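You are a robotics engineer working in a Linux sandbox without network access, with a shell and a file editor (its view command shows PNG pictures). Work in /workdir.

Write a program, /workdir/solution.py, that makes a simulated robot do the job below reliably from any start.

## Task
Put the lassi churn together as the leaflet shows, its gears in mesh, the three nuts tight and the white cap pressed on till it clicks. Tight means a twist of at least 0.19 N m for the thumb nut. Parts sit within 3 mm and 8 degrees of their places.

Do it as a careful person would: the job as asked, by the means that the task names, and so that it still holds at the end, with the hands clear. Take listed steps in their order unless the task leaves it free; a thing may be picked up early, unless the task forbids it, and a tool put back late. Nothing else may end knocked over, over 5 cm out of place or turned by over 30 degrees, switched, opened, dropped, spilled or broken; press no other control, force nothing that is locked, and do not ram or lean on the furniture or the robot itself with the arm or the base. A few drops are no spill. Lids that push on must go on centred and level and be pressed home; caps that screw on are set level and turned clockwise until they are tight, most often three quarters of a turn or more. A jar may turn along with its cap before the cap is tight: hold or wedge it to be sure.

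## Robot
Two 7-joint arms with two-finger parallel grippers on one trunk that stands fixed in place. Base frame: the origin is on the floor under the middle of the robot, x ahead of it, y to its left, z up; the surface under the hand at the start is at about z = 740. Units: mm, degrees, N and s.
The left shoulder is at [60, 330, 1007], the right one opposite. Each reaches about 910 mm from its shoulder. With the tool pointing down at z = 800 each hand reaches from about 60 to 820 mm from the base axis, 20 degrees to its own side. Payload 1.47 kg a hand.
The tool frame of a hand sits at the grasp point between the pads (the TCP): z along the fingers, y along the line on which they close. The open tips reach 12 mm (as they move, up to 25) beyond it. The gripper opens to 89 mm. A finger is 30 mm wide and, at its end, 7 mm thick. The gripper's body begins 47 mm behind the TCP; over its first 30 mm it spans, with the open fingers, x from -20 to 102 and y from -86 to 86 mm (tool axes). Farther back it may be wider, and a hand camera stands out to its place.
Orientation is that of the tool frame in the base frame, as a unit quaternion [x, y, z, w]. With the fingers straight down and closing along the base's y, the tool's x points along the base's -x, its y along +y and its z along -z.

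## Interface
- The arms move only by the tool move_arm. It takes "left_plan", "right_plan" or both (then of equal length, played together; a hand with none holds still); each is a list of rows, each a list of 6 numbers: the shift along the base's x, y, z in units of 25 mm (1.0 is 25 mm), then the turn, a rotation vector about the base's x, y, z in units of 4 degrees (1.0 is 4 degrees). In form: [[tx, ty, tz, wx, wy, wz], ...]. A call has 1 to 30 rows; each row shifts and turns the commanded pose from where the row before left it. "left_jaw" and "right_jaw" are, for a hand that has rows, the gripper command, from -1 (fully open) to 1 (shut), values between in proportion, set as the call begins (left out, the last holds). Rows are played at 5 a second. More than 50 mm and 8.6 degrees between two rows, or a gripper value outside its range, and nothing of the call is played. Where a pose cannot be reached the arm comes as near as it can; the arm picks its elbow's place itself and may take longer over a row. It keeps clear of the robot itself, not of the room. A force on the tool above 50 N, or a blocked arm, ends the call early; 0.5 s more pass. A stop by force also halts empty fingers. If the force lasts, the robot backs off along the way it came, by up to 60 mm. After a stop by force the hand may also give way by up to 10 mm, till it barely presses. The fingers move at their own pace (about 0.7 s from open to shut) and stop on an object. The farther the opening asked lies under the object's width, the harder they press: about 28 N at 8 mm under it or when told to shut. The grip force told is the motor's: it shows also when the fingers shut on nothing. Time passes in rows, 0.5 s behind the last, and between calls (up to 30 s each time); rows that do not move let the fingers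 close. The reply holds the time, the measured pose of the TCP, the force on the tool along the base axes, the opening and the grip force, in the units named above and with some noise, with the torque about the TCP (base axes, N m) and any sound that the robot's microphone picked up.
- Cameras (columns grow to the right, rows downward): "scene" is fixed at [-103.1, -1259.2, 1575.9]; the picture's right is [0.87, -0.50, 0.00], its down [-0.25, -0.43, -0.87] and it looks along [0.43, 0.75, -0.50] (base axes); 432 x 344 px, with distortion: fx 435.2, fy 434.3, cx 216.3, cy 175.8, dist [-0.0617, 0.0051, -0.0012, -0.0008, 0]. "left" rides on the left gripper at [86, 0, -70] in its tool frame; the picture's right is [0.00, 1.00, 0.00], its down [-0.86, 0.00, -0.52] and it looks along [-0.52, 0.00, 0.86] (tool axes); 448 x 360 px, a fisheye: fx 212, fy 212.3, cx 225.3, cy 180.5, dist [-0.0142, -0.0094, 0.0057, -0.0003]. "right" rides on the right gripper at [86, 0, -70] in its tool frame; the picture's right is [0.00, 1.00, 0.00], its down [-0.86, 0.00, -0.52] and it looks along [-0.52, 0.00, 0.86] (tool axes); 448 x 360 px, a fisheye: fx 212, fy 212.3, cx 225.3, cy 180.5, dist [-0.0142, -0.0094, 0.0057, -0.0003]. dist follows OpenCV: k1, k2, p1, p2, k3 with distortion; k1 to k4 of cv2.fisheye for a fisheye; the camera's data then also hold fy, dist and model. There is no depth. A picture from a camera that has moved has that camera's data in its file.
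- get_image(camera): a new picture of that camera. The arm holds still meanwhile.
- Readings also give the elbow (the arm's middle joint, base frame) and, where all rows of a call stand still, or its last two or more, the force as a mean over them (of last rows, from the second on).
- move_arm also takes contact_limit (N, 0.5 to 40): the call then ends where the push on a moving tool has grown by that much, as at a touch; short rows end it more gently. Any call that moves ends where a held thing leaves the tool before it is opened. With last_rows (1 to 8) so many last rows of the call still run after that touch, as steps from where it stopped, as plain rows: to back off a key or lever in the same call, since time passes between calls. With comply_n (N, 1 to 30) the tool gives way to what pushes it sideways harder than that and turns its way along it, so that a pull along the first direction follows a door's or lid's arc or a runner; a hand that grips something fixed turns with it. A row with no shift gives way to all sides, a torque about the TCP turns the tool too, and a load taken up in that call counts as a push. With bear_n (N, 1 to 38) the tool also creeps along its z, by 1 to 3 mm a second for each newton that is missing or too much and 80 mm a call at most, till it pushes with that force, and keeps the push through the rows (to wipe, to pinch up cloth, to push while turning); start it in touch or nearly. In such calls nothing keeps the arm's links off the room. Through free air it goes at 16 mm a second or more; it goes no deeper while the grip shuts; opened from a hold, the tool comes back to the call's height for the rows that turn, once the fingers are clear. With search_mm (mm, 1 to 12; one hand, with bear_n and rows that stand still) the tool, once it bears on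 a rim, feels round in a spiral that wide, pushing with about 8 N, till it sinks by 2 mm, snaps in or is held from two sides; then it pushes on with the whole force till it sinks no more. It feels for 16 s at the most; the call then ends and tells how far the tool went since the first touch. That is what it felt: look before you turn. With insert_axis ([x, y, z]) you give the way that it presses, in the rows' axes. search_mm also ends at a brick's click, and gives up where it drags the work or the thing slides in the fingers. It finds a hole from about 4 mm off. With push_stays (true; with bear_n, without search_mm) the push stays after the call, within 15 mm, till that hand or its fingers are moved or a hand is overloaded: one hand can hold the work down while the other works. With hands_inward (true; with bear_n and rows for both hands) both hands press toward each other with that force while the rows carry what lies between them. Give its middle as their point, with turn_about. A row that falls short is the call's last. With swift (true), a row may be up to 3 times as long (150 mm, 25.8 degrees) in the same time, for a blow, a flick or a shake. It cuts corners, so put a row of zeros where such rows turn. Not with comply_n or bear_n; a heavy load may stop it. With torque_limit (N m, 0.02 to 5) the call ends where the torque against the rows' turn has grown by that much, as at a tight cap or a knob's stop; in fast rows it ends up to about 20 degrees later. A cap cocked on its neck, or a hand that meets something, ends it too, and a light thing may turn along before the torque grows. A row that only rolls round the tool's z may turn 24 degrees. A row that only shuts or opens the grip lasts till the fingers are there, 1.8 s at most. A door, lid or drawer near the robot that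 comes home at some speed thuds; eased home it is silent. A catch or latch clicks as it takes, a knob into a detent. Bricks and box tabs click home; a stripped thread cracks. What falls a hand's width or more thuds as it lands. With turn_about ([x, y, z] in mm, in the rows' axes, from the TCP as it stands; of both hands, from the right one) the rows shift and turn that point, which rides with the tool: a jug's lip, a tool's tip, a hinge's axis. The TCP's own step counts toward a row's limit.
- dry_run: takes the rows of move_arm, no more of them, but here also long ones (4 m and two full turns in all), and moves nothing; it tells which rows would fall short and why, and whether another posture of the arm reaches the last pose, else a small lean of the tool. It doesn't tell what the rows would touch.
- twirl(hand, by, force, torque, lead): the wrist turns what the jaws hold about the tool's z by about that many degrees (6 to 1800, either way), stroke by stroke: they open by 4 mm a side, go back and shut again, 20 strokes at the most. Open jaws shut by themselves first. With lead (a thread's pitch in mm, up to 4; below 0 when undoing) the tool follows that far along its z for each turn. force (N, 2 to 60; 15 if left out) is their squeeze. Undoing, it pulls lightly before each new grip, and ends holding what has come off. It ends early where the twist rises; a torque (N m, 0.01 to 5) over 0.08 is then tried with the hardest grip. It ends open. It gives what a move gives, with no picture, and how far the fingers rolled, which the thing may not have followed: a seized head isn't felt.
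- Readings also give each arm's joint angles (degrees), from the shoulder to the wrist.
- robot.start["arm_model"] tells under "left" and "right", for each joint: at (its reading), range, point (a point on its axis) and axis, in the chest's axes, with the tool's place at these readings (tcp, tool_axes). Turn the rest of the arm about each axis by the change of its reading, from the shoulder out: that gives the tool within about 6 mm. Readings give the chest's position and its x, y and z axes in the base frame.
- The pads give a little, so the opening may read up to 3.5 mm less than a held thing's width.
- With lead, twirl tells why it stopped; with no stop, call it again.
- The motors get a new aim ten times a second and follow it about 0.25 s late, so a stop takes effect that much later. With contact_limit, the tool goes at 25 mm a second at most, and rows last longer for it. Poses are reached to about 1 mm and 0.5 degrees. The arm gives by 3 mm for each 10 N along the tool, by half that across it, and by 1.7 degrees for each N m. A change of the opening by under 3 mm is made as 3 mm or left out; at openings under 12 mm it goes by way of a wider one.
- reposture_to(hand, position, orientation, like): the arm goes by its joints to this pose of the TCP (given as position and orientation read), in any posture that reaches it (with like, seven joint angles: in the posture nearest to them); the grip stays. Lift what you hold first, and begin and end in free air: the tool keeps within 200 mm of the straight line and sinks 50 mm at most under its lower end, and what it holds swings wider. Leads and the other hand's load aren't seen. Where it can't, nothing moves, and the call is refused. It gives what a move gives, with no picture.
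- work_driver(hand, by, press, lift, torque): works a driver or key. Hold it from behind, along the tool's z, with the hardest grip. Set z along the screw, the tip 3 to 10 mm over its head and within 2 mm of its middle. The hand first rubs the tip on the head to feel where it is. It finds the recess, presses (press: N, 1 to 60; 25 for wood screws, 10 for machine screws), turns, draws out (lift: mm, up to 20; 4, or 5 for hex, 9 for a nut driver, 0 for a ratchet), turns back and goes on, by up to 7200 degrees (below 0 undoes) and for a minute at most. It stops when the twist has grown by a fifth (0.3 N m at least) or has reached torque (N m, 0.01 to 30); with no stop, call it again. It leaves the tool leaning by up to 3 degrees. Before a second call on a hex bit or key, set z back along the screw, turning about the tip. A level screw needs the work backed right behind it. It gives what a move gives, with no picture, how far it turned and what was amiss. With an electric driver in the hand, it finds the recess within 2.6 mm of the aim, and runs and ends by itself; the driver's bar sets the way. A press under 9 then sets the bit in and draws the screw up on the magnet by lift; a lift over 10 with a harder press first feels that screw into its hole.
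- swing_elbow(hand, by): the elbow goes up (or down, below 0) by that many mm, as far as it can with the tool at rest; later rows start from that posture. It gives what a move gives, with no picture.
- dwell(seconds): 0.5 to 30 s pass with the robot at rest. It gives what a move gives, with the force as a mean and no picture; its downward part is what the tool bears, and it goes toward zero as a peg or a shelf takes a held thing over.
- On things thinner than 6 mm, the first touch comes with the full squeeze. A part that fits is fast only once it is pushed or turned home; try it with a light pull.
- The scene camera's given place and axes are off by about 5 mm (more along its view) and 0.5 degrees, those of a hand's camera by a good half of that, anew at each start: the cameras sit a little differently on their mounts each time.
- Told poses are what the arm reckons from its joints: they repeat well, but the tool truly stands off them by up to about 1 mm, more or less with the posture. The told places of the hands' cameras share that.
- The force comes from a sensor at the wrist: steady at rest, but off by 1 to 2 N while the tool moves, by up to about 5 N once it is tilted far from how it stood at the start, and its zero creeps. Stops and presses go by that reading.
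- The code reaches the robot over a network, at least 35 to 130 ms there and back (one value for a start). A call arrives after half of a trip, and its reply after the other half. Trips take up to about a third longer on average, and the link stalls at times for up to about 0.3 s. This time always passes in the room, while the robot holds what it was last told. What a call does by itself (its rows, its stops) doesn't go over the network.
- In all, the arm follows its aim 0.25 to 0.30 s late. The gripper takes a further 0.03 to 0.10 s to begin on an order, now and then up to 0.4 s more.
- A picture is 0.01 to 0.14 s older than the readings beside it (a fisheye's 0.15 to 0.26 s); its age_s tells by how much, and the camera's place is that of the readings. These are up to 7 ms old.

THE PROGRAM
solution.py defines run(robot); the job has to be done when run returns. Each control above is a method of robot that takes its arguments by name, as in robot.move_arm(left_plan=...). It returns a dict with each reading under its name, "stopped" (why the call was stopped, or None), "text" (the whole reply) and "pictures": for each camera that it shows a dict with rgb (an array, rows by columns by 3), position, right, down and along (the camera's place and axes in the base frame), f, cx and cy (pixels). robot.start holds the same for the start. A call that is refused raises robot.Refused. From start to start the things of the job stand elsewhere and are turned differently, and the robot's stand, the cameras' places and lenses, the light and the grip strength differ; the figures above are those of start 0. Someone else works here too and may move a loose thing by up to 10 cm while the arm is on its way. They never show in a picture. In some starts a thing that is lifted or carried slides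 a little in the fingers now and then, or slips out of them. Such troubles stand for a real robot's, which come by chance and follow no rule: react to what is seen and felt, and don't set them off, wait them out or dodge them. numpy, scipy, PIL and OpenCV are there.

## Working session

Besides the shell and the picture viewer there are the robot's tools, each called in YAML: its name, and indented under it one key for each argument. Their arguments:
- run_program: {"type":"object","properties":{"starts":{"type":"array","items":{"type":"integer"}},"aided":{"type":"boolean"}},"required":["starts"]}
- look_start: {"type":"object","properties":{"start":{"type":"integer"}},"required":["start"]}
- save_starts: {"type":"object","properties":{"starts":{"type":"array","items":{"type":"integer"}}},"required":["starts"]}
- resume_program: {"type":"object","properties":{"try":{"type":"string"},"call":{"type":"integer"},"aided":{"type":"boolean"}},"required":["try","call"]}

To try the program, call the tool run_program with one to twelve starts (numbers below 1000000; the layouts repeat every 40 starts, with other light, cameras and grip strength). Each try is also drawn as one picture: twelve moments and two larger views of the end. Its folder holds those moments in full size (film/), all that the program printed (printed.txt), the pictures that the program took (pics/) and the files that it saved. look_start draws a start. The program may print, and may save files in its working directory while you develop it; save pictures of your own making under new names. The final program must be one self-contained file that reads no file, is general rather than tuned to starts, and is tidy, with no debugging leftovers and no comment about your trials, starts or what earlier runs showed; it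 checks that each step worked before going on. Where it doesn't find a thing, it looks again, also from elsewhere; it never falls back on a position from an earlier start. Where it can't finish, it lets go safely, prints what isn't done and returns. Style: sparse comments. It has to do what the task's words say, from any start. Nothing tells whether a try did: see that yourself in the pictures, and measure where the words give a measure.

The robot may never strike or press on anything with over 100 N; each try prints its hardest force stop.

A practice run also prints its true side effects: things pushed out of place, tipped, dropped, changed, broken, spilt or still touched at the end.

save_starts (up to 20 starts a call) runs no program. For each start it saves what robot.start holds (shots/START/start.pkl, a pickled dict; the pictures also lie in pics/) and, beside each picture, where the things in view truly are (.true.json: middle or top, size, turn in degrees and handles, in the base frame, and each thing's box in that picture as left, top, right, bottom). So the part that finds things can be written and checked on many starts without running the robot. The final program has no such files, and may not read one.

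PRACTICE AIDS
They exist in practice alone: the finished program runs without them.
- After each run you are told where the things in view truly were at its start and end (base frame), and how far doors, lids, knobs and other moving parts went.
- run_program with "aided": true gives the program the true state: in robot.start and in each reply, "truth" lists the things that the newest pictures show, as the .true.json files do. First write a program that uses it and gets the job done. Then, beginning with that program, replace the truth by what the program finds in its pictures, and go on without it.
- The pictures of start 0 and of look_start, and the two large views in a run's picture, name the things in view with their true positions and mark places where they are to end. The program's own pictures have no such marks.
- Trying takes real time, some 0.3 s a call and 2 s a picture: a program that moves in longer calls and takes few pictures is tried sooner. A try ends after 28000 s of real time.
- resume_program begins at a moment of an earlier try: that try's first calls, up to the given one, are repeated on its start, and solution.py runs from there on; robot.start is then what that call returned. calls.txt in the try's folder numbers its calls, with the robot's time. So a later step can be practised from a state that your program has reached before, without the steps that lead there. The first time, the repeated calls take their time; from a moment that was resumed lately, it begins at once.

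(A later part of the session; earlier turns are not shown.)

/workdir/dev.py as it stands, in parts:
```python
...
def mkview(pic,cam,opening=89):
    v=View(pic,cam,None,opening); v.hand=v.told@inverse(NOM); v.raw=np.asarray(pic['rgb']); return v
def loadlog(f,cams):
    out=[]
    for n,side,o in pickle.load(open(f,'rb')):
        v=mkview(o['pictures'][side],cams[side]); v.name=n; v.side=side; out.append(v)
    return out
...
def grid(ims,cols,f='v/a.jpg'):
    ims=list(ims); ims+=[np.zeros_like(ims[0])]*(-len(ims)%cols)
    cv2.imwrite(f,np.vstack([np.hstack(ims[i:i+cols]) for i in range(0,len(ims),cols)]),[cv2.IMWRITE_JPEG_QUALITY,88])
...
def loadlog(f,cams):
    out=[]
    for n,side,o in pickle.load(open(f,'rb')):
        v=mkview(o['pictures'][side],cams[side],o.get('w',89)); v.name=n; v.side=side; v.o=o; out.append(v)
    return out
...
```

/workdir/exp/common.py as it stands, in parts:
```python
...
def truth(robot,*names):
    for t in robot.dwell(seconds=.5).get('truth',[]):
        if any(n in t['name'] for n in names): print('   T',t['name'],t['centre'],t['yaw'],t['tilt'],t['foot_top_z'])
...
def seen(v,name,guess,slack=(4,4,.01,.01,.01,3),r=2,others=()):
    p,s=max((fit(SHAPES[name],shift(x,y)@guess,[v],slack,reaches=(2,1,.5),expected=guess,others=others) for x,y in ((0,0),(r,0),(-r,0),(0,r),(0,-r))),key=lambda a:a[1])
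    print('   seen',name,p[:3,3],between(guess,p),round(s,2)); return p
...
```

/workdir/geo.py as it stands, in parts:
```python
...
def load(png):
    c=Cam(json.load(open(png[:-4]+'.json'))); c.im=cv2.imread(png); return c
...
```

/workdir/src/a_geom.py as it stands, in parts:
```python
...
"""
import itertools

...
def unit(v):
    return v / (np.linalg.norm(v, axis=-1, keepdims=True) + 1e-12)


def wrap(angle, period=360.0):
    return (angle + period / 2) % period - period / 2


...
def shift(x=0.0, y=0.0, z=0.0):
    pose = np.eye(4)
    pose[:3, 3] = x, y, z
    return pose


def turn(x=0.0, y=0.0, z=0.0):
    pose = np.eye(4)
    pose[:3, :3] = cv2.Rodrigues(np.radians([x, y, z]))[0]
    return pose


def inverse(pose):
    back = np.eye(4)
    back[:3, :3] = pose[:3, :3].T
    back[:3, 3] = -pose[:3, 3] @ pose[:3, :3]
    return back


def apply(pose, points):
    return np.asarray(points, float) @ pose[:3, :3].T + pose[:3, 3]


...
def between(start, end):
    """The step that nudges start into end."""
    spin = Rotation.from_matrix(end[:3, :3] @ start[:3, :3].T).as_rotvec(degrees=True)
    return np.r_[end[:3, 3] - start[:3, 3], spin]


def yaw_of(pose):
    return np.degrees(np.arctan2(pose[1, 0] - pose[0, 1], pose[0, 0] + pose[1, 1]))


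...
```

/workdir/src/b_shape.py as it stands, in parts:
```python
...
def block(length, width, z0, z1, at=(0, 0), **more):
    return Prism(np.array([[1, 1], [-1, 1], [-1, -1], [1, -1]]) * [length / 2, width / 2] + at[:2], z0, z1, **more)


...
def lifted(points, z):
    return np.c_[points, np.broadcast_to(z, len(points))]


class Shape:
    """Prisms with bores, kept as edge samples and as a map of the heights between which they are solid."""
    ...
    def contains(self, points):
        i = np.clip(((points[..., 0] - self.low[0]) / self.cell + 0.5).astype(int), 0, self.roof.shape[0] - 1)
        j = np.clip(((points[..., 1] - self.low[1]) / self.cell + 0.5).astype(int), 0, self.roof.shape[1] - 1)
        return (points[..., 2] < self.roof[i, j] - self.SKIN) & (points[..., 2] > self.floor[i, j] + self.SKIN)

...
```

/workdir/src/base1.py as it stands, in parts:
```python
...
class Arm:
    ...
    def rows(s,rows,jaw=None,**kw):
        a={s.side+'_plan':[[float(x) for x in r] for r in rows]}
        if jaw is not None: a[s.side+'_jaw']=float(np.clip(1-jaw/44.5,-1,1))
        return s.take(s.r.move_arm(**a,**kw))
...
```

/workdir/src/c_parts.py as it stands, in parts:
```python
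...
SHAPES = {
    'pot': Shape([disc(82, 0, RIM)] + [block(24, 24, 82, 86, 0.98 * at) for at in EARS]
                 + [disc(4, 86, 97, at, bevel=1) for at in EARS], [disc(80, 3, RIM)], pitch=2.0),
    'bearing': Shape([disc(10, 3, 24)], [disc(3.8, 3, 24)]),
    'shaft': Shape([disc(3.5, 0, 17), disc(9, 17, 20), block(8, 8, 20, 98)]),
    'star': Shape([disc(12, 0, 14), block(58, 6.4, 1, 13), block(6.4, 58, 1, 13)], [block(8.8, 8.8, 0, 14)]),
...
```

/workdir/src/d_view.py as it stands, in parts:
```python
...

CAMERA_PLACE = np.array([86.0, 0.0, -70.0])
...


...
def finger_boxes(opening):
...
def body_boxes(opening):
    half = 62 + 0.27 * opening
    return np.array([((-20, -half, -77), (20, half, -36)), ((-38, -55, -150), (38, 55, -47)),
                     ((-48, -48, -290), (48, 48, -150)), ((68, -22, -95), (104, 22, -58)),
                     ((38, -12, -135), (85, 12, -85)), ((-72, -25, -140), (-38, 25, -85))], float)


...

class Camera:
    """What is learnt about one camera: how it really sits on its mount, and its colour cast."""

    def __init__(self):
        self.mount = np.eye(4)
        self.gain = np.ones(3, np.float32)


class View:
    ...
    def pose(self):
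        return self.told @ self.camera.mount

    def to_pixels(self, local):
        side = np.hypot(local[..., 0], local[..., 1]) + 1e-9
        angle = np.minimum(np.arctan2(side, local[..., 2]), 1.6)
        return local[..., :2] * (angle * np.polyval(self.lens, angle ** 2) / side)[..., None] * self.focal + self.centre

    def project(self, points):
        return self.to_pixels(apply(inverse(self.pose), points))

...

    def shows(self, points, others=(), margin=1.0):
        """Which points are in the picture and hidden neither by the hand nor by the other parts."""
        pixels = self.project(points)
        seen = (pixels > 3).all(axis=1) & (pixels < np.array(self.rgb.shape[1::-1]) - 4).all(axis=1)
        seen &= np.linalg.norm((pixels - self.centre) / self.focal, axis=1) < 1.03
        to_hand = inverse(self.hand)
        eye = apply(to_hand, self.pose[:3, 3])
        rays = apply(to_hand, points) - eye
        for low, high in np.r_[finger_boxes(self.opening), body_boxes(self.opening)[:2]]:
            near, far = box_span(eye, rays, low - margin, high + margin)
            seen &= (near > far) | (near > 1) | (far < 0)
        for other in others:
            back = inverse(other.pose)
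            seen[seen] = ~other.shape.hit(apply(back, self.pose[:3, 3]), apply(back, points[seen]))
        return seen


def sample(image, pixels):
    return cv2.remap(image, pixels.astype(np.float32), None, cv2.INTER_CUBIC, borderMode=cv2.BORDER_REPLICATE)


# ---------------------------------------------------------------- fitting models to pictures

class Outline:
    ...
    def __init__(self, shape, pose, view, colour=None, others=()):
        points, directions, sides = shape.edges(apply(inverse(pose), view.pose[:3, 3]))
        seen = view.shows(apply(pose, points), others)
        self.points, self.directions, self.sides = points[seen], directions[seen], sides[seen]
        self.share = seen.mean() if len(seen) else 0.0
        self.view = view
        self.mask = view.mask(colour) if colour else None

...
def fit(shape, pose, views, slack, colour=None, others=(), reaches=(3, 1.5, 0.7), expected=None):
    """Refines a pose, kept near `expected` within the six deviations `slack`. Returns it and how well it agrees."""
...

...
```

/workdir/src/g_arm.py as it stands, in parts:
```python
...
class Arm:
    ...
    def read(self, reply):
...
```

```bash
cd /workdir && python3 - <<'E'
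s=open('src/d_view.py').read()
i=s.index('def calibrate(')
open('old_calibrate.py','w').write(s[i:])
s=s[:i]+'''def calibrate(views):
    """Finds where the camera really sits, from the outline of the open fingers in its views."""
    view, light = views[0], np.median([v.tones[..., 0] for v in views], axis=0)
    points = np.vstack([np.linspace(a, b, 12) for a, b, _ in FINGER_OUTLINE])
    outward = np.repeat([out for _, _, out in FINGER_OUTLINE], 12, axis=0)
    points, outward = (np.r_[a, a * [1, -1, 1]] for a in (points, outward))
    offset = np.zeros(3)
    for step, width in (2.5, 3), (0.8, 1.5), (0.25, 0.7), (0.08, 0.6):
        trials = offset + step * np.array(list(itertools.product(range(-4, 5), repeat=3)))
        beside, within = (sample(light, view.to_pixels(apply(inverse(view.told) @ view.hand, points + s * outward) - trials[:, None]))
                          for s in (width, -width))
        offset = trials[np.argmax((beside - within).mean(axis=1))]
    view.camera.mount = shift(*offset)


'''
s=s.replace('''CAMERA_PLACE = np.array([86.0, 0.0, -70.0])
''','''CAMERA_PLACE = np.array([86.0, 0.0, -70.0])
# Stretches of an open finger's outline as its camera sees it: from, to, outward.
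FINGER_OUTLINE = [((-14, 44.3, -30), (-14, 44.3, 5), (0, -1, 0)), ((-10, 44.5, 9.4), (10, 44.5, 9.4), (0, 0, 1.5)),
                  ((15, 47.5, 9.7), (15, 51, 9.7), (0, 0, 1.4)), ((15, 52.2, 0), (15, 52.2, 8), (0, 1, 0))]
''')
open('src/d_view.py','w').write(s)
E
cat >> dev.py <<'E'
def loadrun(d):
    c=dict(left=Camera(),right=Camera()); V=loadlog(d+'/log.pkl',c)
    for side in c:
        S=[v for v in V if v.side==side and v.name=='survey'][:6]; calibrate(S)
        if 'learn_colours' in globals(): learn_colours(S)
    return V
KIND=lambda n:{'gear deck':'deck','gear cover':'cover'}.get(n,n if n.endswith('gear') else n.split()[-1])
def tpose(t):
    "pose of a level thing from its truth entry"
    k=KIND(t['name']); R=turn(z=t['yaw']); sh=SHAPES[k]; m=sh.middle.copy()
    if k=='deck': m[2]=10
    return shift(*t['centre'])@R@shift(*-m)
RUNS=[f'runs/017_start{s}' for s in (45,47,58,69,75,77)]
E
cat > /tmp/a.py <<'E'
exec(open('dev.py').read())
for d in RUNS:
    V=loadrun(d); T=pickle.load(open(d+'/truth.pkl','rb')); E=[]
    for k,t in T.items():
        vs=[v for v in V if v.name==k]; kind=KIND(k[0])
        if t['tilt']==0 and vs and kind in('small gear','middle gear','large gear','spacer','sleeve','nut','deck'):
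            p0=tpose(t); p,s=fit(SHAPES[kind],p0,vs,(3,3,3,.1,.1,3),reaches=(2,1,.5))
            if kind=='deck': D=between(p0,p)[:3]
            else: E.append(between(p0,p)[:3])
    print(d[-2:],V[0].camera.mount[:3,3],V[-1].camera.mount[:3,3],'R err',np.median(E,0),np.std(E,0),'L deck',D)
E
python3 /tmp/a.py
```

```text
45 [-0.25  0.08 -3.23] [ 0.55  1.35 -7.61] R err [0.05 0.48 1.54] [0.12 0.1  0.3 ] L deck [-1.66  1.75  0.41]
47 [ 0.25  0.64 -5.08] [ 4.28  3.85 -0.9 ] R err [-0.23 -1.59  0.51] [0.17 0.2  0.85] L deck [-1.66  1.75  0.41]
58 [-1.53  1.6   2.04] [-0.55  2.75 -4.83] R err [-0.21  0.08  1.46] [0.25 0.28 0.35] L deck [-0.75  0.63  0.78]
69 [1.53 3.05 2.28] [-0.8   1.27  0.34] R err [ 1.39 -1.29  1.77] [0.42 0.29 0.33] L deck [1.5  0.71 1.14]
75 [-1.87 -0.16 -2.77] [-1.05 -0.65 -2.89] R err [-0.4   0.89  1.24] [0.19 0.29 0.53] L deck [-1.01  0.06  0.75]
77 [ 1.87  0.25 -0.65] [-1.23  1.6  -4.83] R err [ 0.21 -1.11  1.21] [0.11 0.51 0.61] L deck [ 0.32 -0.38  1.28]
```

```bash
cd /workdir && sed -i 's/44.5, 9.4)/44.5, 10.6)/g; s/, 9.7)/, 10.9)/g' src/d_view.py && cat > /tmp/col.py <<'E'
exec(open('dev.py').read())
def feats(v):
    r,g,b=np.moveaxis(np.log(cv2.GaussianBlur(v.rgb,(0,0),.6)+6),2,0); return np.dstack([(r+g+b)/3,r-g,(r+g)/2-b])
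def refs(v):
    P_=lifted(np.mgrid[440:800:8,-560:600:8].reshape(2,-1).T,745); P_=P_[v.shows(P_,margin=4)&(np.linalg.norm(P_-v.pose[:3,3],axis=1)<2*(v.pose[2,3]-745))]
    if len(P_)<200: return None
    f=sample(feats(v),v.project(P_)[None])[0]; c=np.array([[-.03,0],[.3,.55]])
    for _ in range(5):
        d=np.linalg.norm(f[:,None,1:]-c,axis=2); k=d.argmin(1)
        if min((k==0).sum(),(k==1).sum())<30: return None
        c3=np.array([np.median(f[k==i],0) for i in(0,1)]); c=c3[:,1:]
    return c3
def pts(kind):
    sh=SHAPES[kind]; rng=np.random.default_rng(0); p=rng.uniform(sh.low,sh.high,(8000,3)); ok=np.ones(len(p),bool)
    m=1.0 if kind in('deck','cover') else .5 if kind=='pot' else 1.3
    for d in np.r_[np.eye(3),-np.eye(3)]*m: ok&=sh.contains(p+d)
    return p[ok][:40]
PT={k:pts(k) for k in SHAPES}; out={}
def add(v,T,c):
    F=feats(v)
    for t in T:
        k=KIND(t['name'])
        if k in PT and t['tilt']<(8 if k=='crank' else 2):
            P_=apply(tpose(t),PT[k]); P_=P_[v.shows(P_,margin=3)]
            if len(P_)>20 and np.linalg.norm(P_[0]-v.pose[:3,3])<400: out.setdefault(k,[]).append(np.c_[sample(F,v.project(P_)[None])[0]-c[0],np.tile(c[1]-c[0],(len(P_),1))])
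for d in RUNS:
    V=loadrun(d); T=pickle.load(open(d+'/truth.pkl','rb'))
    for side in 'right','left':
        C=[(v,refs(v)) for v in V if v.side==side]; A=np.array([c for v,c in C if c is not None])
        print(d[-2:],side[0],'table',np.median(A[:,0],0),A[:,0].std(0),'wood-table',np.median(A[:,1]-A[:,0],0),'wood sd',A[:,1].std(0))
        for v,c in C:
            if c is not None and (side=='right' or v.name=='survey'): add(v,T.values(),c)
A=[]
for s in range(40):
    S=pickle.load(open(f'shots/{s}/start.pkl','rb'))
    for side in 'left','right':
        v=mkview(S['pictures'][side],Camera()); calibrate([v]); c=refs(v)
        if c is not None: A.append(c); add(v,json.load(open(glob.glob(f'shots/{s}/pics/*{side}.true.json')[0]))['things'],c)
A=np.array(A); print(len(A),np.percentile(A[:,0],[2,50,98],axis=0).tolist(),np.percentile(A[:,1]-A[:,0],[2,50,98],axis=0))
pickle.dump(out,open('/tmp/col.pkl','wb'))
cols={'pot':(128,128,128),'shaft':(200,200,0),'star':(20,60,120),'sleeve':(255,0,255),'deck':(150,200,200),'small gear':(0,140,255),'middle gear':(0,170,0),'large gear':(255,0,0),'spacer':(0,0,0),'cover':(255,180,120),'nut':(0,210,210),'crank':(0,0,255)}
im=np.full((650,1400,3),255,np.uint8); rows=[]
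for k,a in out.items():
    a=np.vstack(a); a[:,1:3]*=(.65/np.linalg.norm(a[:,4:],axis=1))[:,None]
    print(k,len(a),np.median(a[:,:3],0),(np.percentile(a[:,:3],84,axis=0)-np.percentile(a[:,:3],16,axis=0))/2)
    rows+=[(k,r) for r in a[np.random.permutation(len(a))[:700]]]
for i in np.random.permutation(len(rows)):
    k,r=rows[i]; cv2.circle(im,(int(260+r[1]*250),int(450-r[2]*230)),1,cols[k],-1); cv2.circle(im,(int(1150+r[0]*200),int(450-r[2]*230)),1,cols[k],-1)
w=np.median(A[:,1]-A[:,0],0); w[1:]*=.65/np.linalg.norm(w[1:])
for r in np.zeros(3),w:
    cv2.drawMarker(im,(int(260+r[1]*250),int(450-r[2]*230)),(0,0,0),0,30); cv2.drawMarker(im,(int(1150+r[0]*200),int(450-r[2]*230)),(0,0,0),0,30)
cv2.imwrite('v/a.jpg',im)
E
timeout 500 python3 /tmp/col.py
```

```text
45 r table [4.84 0.01 0.06] [0.13 0.01 0.  ] wood-table [-0.16  0.25  0.46] wood sd [0.07 0.01 0.02]
45 l table [ 4.86 -0.07 -0.02] [0.1  0.02 0.02] wood-table [-0.16  0.23  0.44] wood sd [0.06 0.01 0.02]
47 r table [ 4.88 -0.06 -0.01] [0.18 0.12 0.22] wood-table [-0.11  0.24  0.45] wood sd [0.08 0.01 0.02]
47 l table [4.86 0.03 0.08] [0.14 0.01 0.01] wood-table [-0.04  0.21  0.45] wood sd [0.06 0.01 0.02]
58 r table [ 4.78 -0.01  0.06] [0.21 0.08 0.13] wood-table [-0.18  0.25  0.47] wood sd [0.06 0.   0.02]
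58 l table [ 4.73 -0.01  0.03] [0.08 0.03 0.03] wood-table [-0.14  0.22  0.45] wood sd [0.07 0.01 0.03]
69 r table [ 5.18 -0.05 -0.01] [0.12 0.   0.  ] wood-table [-0.15  0.23  0.45] wood sd [0.05 0.   0.01]
69 l table [ 5.12 -0.11 -0.08] [0.12 0.02 0.02] wood-table [-0.16  0.21  0.42] wood sd [0.09 0.01 0.02]
75 r table [ 4.74 -0.04  0.01] [0.16 0.01 0.  ] wood-table [-0.1   0.25  0.46] wood sd [0.05 0.01 0.02]
75 l table [ 4.84 -0.05 -0.02] [0.09 0.01 0.01] wood-table [-0.11  0.24  0.45] wood sd [0.04 0.01 0.02]
77 r table [ 4.86 -0.04  0.02] [0.16 0.07 0.  ] wood-table [-0.11  0.24  0.46] wood sd [0.07 0.   0.02]
77 l table [ 4.95 -0.01  0.04] [0.09 0.01 0.  ] wood-table [-0.19  0.22  0.44] wood sd [0.09 0.01 0.03]
80 [[4.675444402694702, -0.09847155898809433, -0.08164079815149307], [4.878395318984985, -0.04665200784802437, 0.021530162543058395], [5.076933965682984, 0.045596008151769674, 0.10246096923947334]] [[-0.23  0.21  0.45]
 [-0.17  0.24  0.47]
 [-0.07  0.25  0.48]]
small gear 4389 [-0.68  0.8   1.29] [0.39 0.11 0.32]
spacer 12332 [-1.22  0.18  0.2 ] [0.44 0.11 0.25]
shaft 2938 [-0.47  0.23  0.38] [0.19 0.1  0.23]
star 4079 [-0.7   0.51  0.72] [0.33 0.05 0.1 ]
large gear 3686 [-0.67 -0.53 -1.02] [0.35 0.17 0.17]
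sleeve 4422 [-0.04  0.08  0.03] [0.42 0.06 0.1 ]
nut 7706 [-0.74  0.38  1.36] [0.44 0.06 0.25]
pot 1813 [-0.32  0.02 -0.01] [0.26 0.03 0.04]
deck 539 [0.17 0.09 0.1 ] [0.19 0.02 0.01]
middle gear 4092 [-0.67 -0.83  0.23] [0.32 0.2  0.07]
crank 1501 [-0.67  1.19  0.63] [0.31 0.25 0.15]
cover 334 [-0.26  0.01 -0.06] [0.09 0.04 0.05]
```

View /workdir/v/a.jpg

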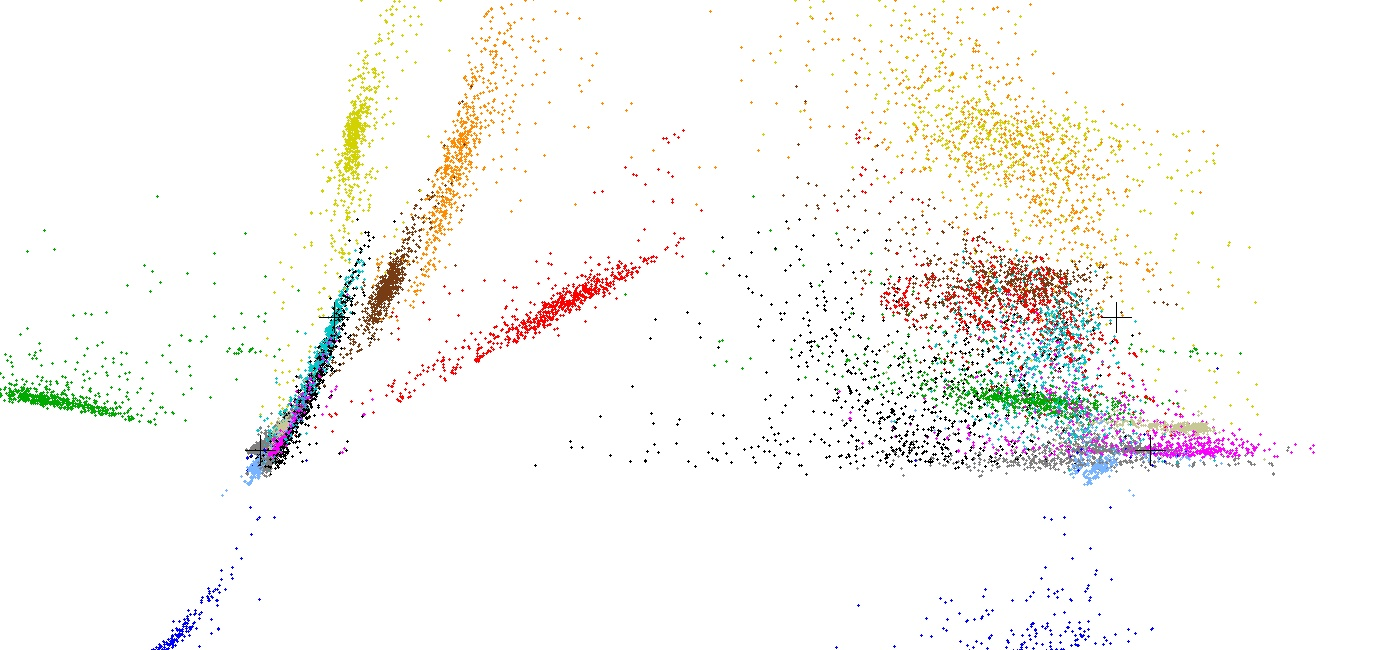

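```bash
cd /workdir && python3 - <<'E'
s=open('src/d_view.py').read()
s=s.replace('''class Camera:
''','''TABLE, BOARD = 740.0, 750.0
# Mean and spread of lightness, warmth and redness, all measured from the table's own.
COLOURS = {
    'table': ((0, 0, 0), (0.17, 0.04, 0.014)), 'wood': ((-0.15, 0.53, 0), (0.2, 0.08, 0.02)),
    'white': ((0.2, 0.04, 0.04), (0.25, 0.05, 0.015)), 'cream': ((0.15, 0.11, 0.03), (0.22, 0.035, 0.014)),
    'steel': ((-0.35, 0, 0.025), (0.25, 0.05, 0.018)), 'black': ((-1.3, 0.12, 0.04), (0.35, 0.16, 0.04)),
    'brown': ((-0.65, 0.68, 0.1), (0.35, 0.13, 0.03)), 'orange': ((-0.6, 1.25, 0.09), (0.4, 0.25, 0.07)),
    'brass': ((-0.6, 1.1, -0.23), (0.5, 0.28, 0.1)), 'red': ((-0.6, 0.85, 0.58), (0.4, 0.25, 0.2)),
    'green': ((-0.6, -0.1, -0.6), (0.4, 0.17, 0.22)), 'blue': ((-0.6, -0.85, 0), (0.4, 0.3, 0.07)),
    'blend': ((-0.2, 0.27, 0.005), (0.3, 0.12, 0.025)),
}


def shades(rgb):
    r, g, b = np.moveaxis(np.log(cv2.GaussianBlur(rgb, (0, 0), 0.6) + 6), 2, 0)
    return np.dstack([(r + g + b) / 3, 0.905 * r - 0.015 * g - 0.89 * b, 0.66 * r - 1.12 * g + 0.46 * b])


def likeness(values, mean, spread):
    return (1 + np.square((values - np.float32(mean)) / np.float32(spread)).sum(axis=-1) / 12) ** -7.5


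class Camera:
''')
s=s.replace("        self.gain = np.ones(3, np.float32)\n","        self.cast = np.zeros(3, np.float32)\n")
s=s.replace('''    def shows(self, points, others=(), margin=1.0):''','''    @functools.cached_property
    def clear(self):
        """1 where the picture shows the room, 0 where it shows the hand or nothing."""
        clear = np.zeros(self.rgb.shape[:2], np.float32)
        cv2.circle(clear[2:-2, 2:-2], np.int32(self.centre - 2), int(1.03 * self.focal[0]), 1, -1)
        lattice = np.array(list(itertools.product(np.linspace(0, 1, 5), repeat=3)))
        for low, high in np.r_[finger_boxes(self.opening), body_boxes(self.opening)[:2]]:
            cv2.fillConvexPoly(clear, cv2.convexHull(np.int32(self.project(apply(self.hand, low + lattice * (high - low))))), 0)
        return cv2.erode(clear, np.ones((5, 5)))

    @functools.cached_property
    def masks(self):
        """For each colour, how likely each pixel is to have it."""
        values = shades(self.rgb) - self.camera.cast
        table, wood = (likeness(values[..., 1:], *np.array(COLOURS[c])[:, 1:]) * self.clear for c in ('table', 'wood'))
        light = values[..., 0] + 0.15 * (wood > table)
        usual = np.median(light[self.clear > 0])
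        weight = (table + wood) * (light > usual - 0.7)
        excess, total = (cv2.GaussianBlur(np.float32(a), (0, 0), 14) for a in (weight * (light - usual), weight))
        values[..., 0] -= usual + excess / (total + 0.03)
        odds = {name: likeness(values, mean, spread) / np.float32(np.prod(spread) ** 0.7) for name, (mean, spread) in COLOURS.items()}
        total = sum(odds.values()) + 1e-9
        return {name: value / total for name, value in odds.items()}

    def shows(self, points, others=(), margin=1.0):''')
s=s.replace("self.mask = view.mask(colour) if colour else None","self.mask = view.mask(colour) if colour else None")
s=s.replace('''    def shows(self, points, others=(), margin=1.0):''','''    def mask(self, colour):
        return sum(self.masks[name] for name in colour.split())

    def shows(self, points, others=(), margin=1.0):''')
s=s.replace('''# ---------------------------------------------------------------- fitting models''','''def learn_colours(views):
    """Finds the camera's colour cast from the wooden boards."""
    values = np.vstack([shades(v.rgb)[v.clear > 0][::7, 1:] for v in views]) - COLOURS['wood'][0][1:]
    cast = np.array([0.0, -0.05])
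    for width in 0.2, 0.12, 0.1, 0.1:
        cast = np.median(np.vstack([values[np.linalg.norm(values - cast, axis=1) < width], cast]), axis=0)
    views[0].camera.cast[1:] = cast


class Chart:
    """A level grid of square cells, onto which pictures are laid."""

    def __init__(self, low, high, cell):
        self.low, self.cell = np.array(low[:2], float), cell
        self.places = np.dstack(np.mgrid[low[0]:high[0]:cell, low[1]:high[1]:cell]).astype(float)

    def at(self, layer, points):
        index = np.clip(np.int32((points[..., :2] - self.low) / self.cell + 0.5), 0, np.array(layer.shape[:2]) - 1)
        return layer[index[..., 0], index[..., 1]]

    def lay(self, views, z, images):
        """The mean of the views' images on the plane at height z, and how well each cell is seen."""
        points = lifted(self.places.reshape(-1, 2), z).reshape(*self.places.shape[:2], 3)
        total, weights = 0, 1e-6
        for view in views:
            pixels, sight = np.float32(view.project(points)), unit(view.pose[:3, 3] - points)[..., 2]
            weight = cv2.remap(view.clear, pixels, None, cv2.INTER_NEAREST) * np.float32(np.maximum(sight - 0.35, 0) ** 2)
            total = total + weight * np.array([cv2.remap(image, pixels, None, cv2.INTER_LINEAR) for image in images(view)])
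            weights = weights + weight
        return total / weights, weights


# ---------------------------------------------------------------- fitting models''')
open('src/d_view.py','w').write(s)
s=open('src/a_geom.py').read().replace('import itertools','import functools\nimport itertools'); open('src/a_geom.py','w').write(s)
E
cat >> dev.py <<'E'
PAL=dict(table=(150,170,150),wood=(90,150,190),white=(255,255,255),cream=(190,230,240),steel=(130,100,100),black=(0,0,0),brown=(20,50,110),orange=(0,130,255),brass=(0,230,230),red=(0,0,230),green=(0,200,0),blue=(255,0,0),blend=(150,150,170))
E
cat > /tmp/a.py <<'E'
exec(open('dev.py').read())
ims=[]
for d in RUNS[:4]:
    V=[v for v in loadrun(d) if v.name=='survey']; C=Chart((250,-650),(1050,700),2.4); t=time.time()
    m,w=C.lay(V,755,lambda v:list(v.masks.values())+list(np.moveaxis(v.rgb,2,0))); print(time.time()-t)
    ims.append(np.hstack([np.einsum('kij,kc->ijc',m[:-3],np.array([PAL[k] for k in COLOURS]))[::-1,::-1],np.dstack(m[:-4:-1])[::-1,::-1]*1.2]).clip(0,255).astype(np.uint8))
grid(ims,1)
E
timeout 500 python3 /tmp/a.py
```

```text
0.9024374485015869
0.8790724277496338
0.8891286849975586
0.881871223449707
```

View /workdir/v/a.jpg

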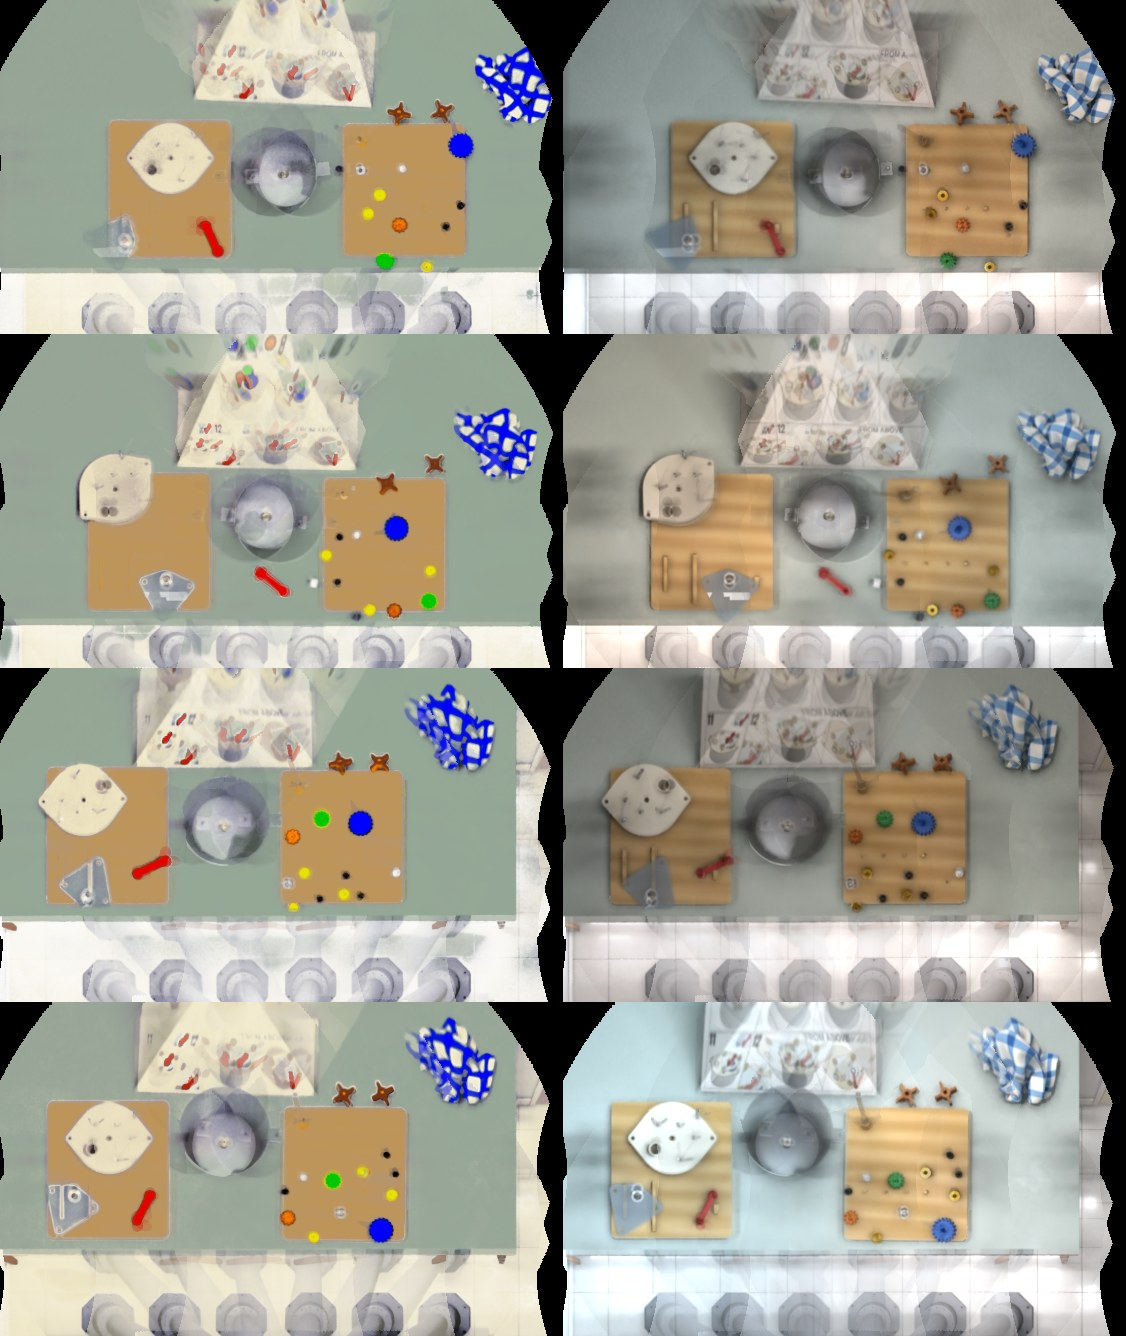

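```bash
cd /workdir && cat > /tmp/a.py <<'E'
exec(open('dev.py').read())
B=[]
for d in RUNS:
    A=loadrun(d); V=[v for v in A if v.name=='survey']; C=Chart((250,-650),(1050,700),2.)
    (m,),w=C.lay(V,750,lambda v:[v.mask('wood')])
    cs=sorted(cv2.findContours(cv2.morphologyEx(np.uint8(m.T>.5),cv2.MORPH_OPEN,np.ones((3,3))),cv2.RETR_EXTERNAL,cv2.CHAIN_APPROX_NONE)[0],key=cv2.contourArea)[-2:]
    for i,c in enumerate(sorted(cs,key=lambda c:c[:,0,1].mean())):
        (x,y),(a,b),ang=cv2.minAreaRect(np.float32(c*2+C.low))
        if ang>45 or ang<-45: a,b=b,a
        p=shift(x,y,750)@turn(z=wrap(ang,90)); L,W=((320,300),(330,300))[i]
        q,s=fit(Shape([block(L,W,-10,0)],pitch=6),p,[v for v in V if v.side==('right','left')[i]],(4,4,.01,.01,.01,2),'wood',reaches=(4,2))
        print(d[-2:],i,round(a),round(b),q[:2,3],round(yaw_of(q),1),between(p,q)[[0,1,5]],round(s,2),apply(inverse(q),[t['centre'] for t in pickle.load(open(d+'/truth.pkl','rb')).values() if 'shaft' in t['name']][0]) if i==0 else '')
        B.append((d,i,q))
    for v in A: v.__dict__.pop('masks',None)
pickle.dump(B,open('/tmp/B.pkl','wb'))
ims=[[],[]]
for d,i,q in B:
    A=[v for v in loadrun(d) if v.side==('right','left')[i]]
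    for v in A: v.told=inverse(q)@v.told; v.hand=inverse(q)@v.hand
    C=Chart((-175,-165),(175,165),.5); m,w=C.lay(A,4,lambda v:list(np.moveaxis(v.rgb,2,0))); ims[i].append(np.dstack(m[::-1])/np.median(m)*120)
out=[]
for a in ims:
    im=np.median(a,axis=0).clip(0,255).astype(np.uint8)
    for t in range(-150,151,50):
        cv2.putText(im,f'y{t}',((t+165)*2-12,12),0,.4,(0,0,255)); cv2.putText(im,f'x{t}',(0,(t+175)*2+4),0,.4,(0,0,255))
        for u in range(-150,151,50): cv2.drawMarker(im,((t+165)*2,(u+175)*2),(255,0,0),0,5)
    out.append(im)
grid(out,2)
E
timeout 550 python3 /tmp/a.py
```

```text
Traceback (most recent call last):
  File "/tmp/a.py", line 11, in <module>
    q,s=fit(Shape([block(L,W,-10,0)],pitch=6),p,[v for v in V if v.side==('right','left')[i]],(4,4,.01,.01,.01,2),'wood',reaches=(4,2))
        ~~~^^^^^^^^^^^^^^^^^^^^^^^^^^^^^^^^^^^^^^^^^^^^^^^^^^^^^^^^^^^^^^^^^^^^^^^^^^^^^^^^^^^^^^^^^^^^^^^^^^^^^^^^^^^^^^^^^^^^^^^^^^^^
  File "/workdir/src/d_view.py", line 250, in fit
    outline.match(pose, reach)
    ~~~~~~~~~~~~~^^^^^^^^^^^^^
  File "/workdir/src/d_view.py", line 210, in match
    merit *= np.where(self.sides[:, None] == 0, 0.7, 0.3 + drop)
ValueError: operands could not be broadcast together with shapes (287,21) (287,23) (287,21) 
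```

View /workdir/v/a.jpg

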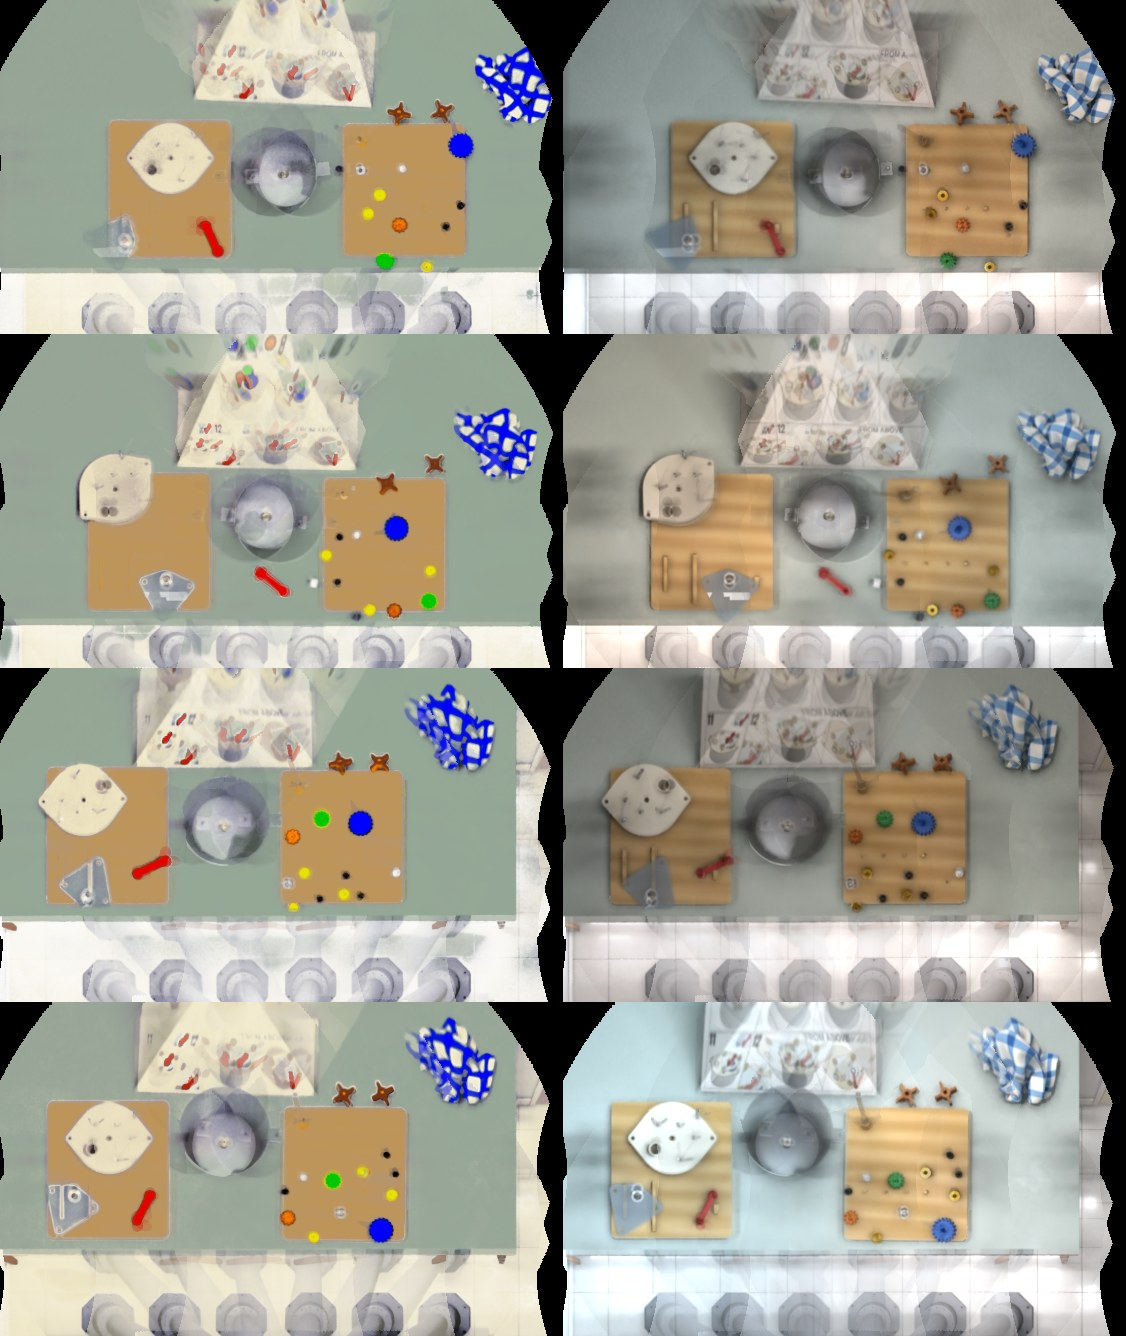

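```bash
cd /workdir && sed -i 's/0.7, 0.3 + drop)/0.7, 0.3 + drop[:, 1:-1])/' src/d_view.py && rm v/a.jpg; timeout 550 python3 /tmp/a.py
```

```text
45 0 316 288 [ 594.94 -273.69] 0.2 [-0.16 -4.54 -0.21] 0.48 [115.5  103.2   51.01]
45 1 326 288 [597.44 296.44] 0.1 [0.44 4.44 0.06] 0.34 
47 0 314 288 [ 544.09 -227.19] -0.0 [-0.91 -5.19 -0.02] 0.38 [115.87 107.23  51.01]
47 1 324 288 [552.39 347.04] -0.1 [ 0.39  5.04 -0.05] 0.44 
58 0 318 289 [ 646.62 -114.72] 0.1 [ 0.52  4.75 -0.36] 0.43 [113.59  94.47  51.  ]
58 1 326 286 [649.29 444.99] 0.1 [0.29 3.99 0.14] 0.28 
69 0 318 289 [ 639.73 -120.59] -0.7 [0.5  5.06 0.31] 0.47 [112.11  95.96  51.  ]
69 1 326 286 [649.27 435.09] -0.0 [ 0.27 -3.91 -0.01] 0.34 
75 0 316 290 [ 594.96 -274.05] 0.1 [ 0.96 -3.05  0.15] 0.37 [115.3  103.76  51.01]
75 1 327 289 [581.82 316.25] 2.9 [-0.56  3.59 -0.12] 0.31 
77 0 316 286 [ 545.26 -224.14] -0.2 [-0.74 -3.14 -0.19] 0.3 [114.4  104.51  51.01]
77 1 327 291 [533.72 382.36] -1.5 [-0.39  3.86  0.13] 0.45 
```

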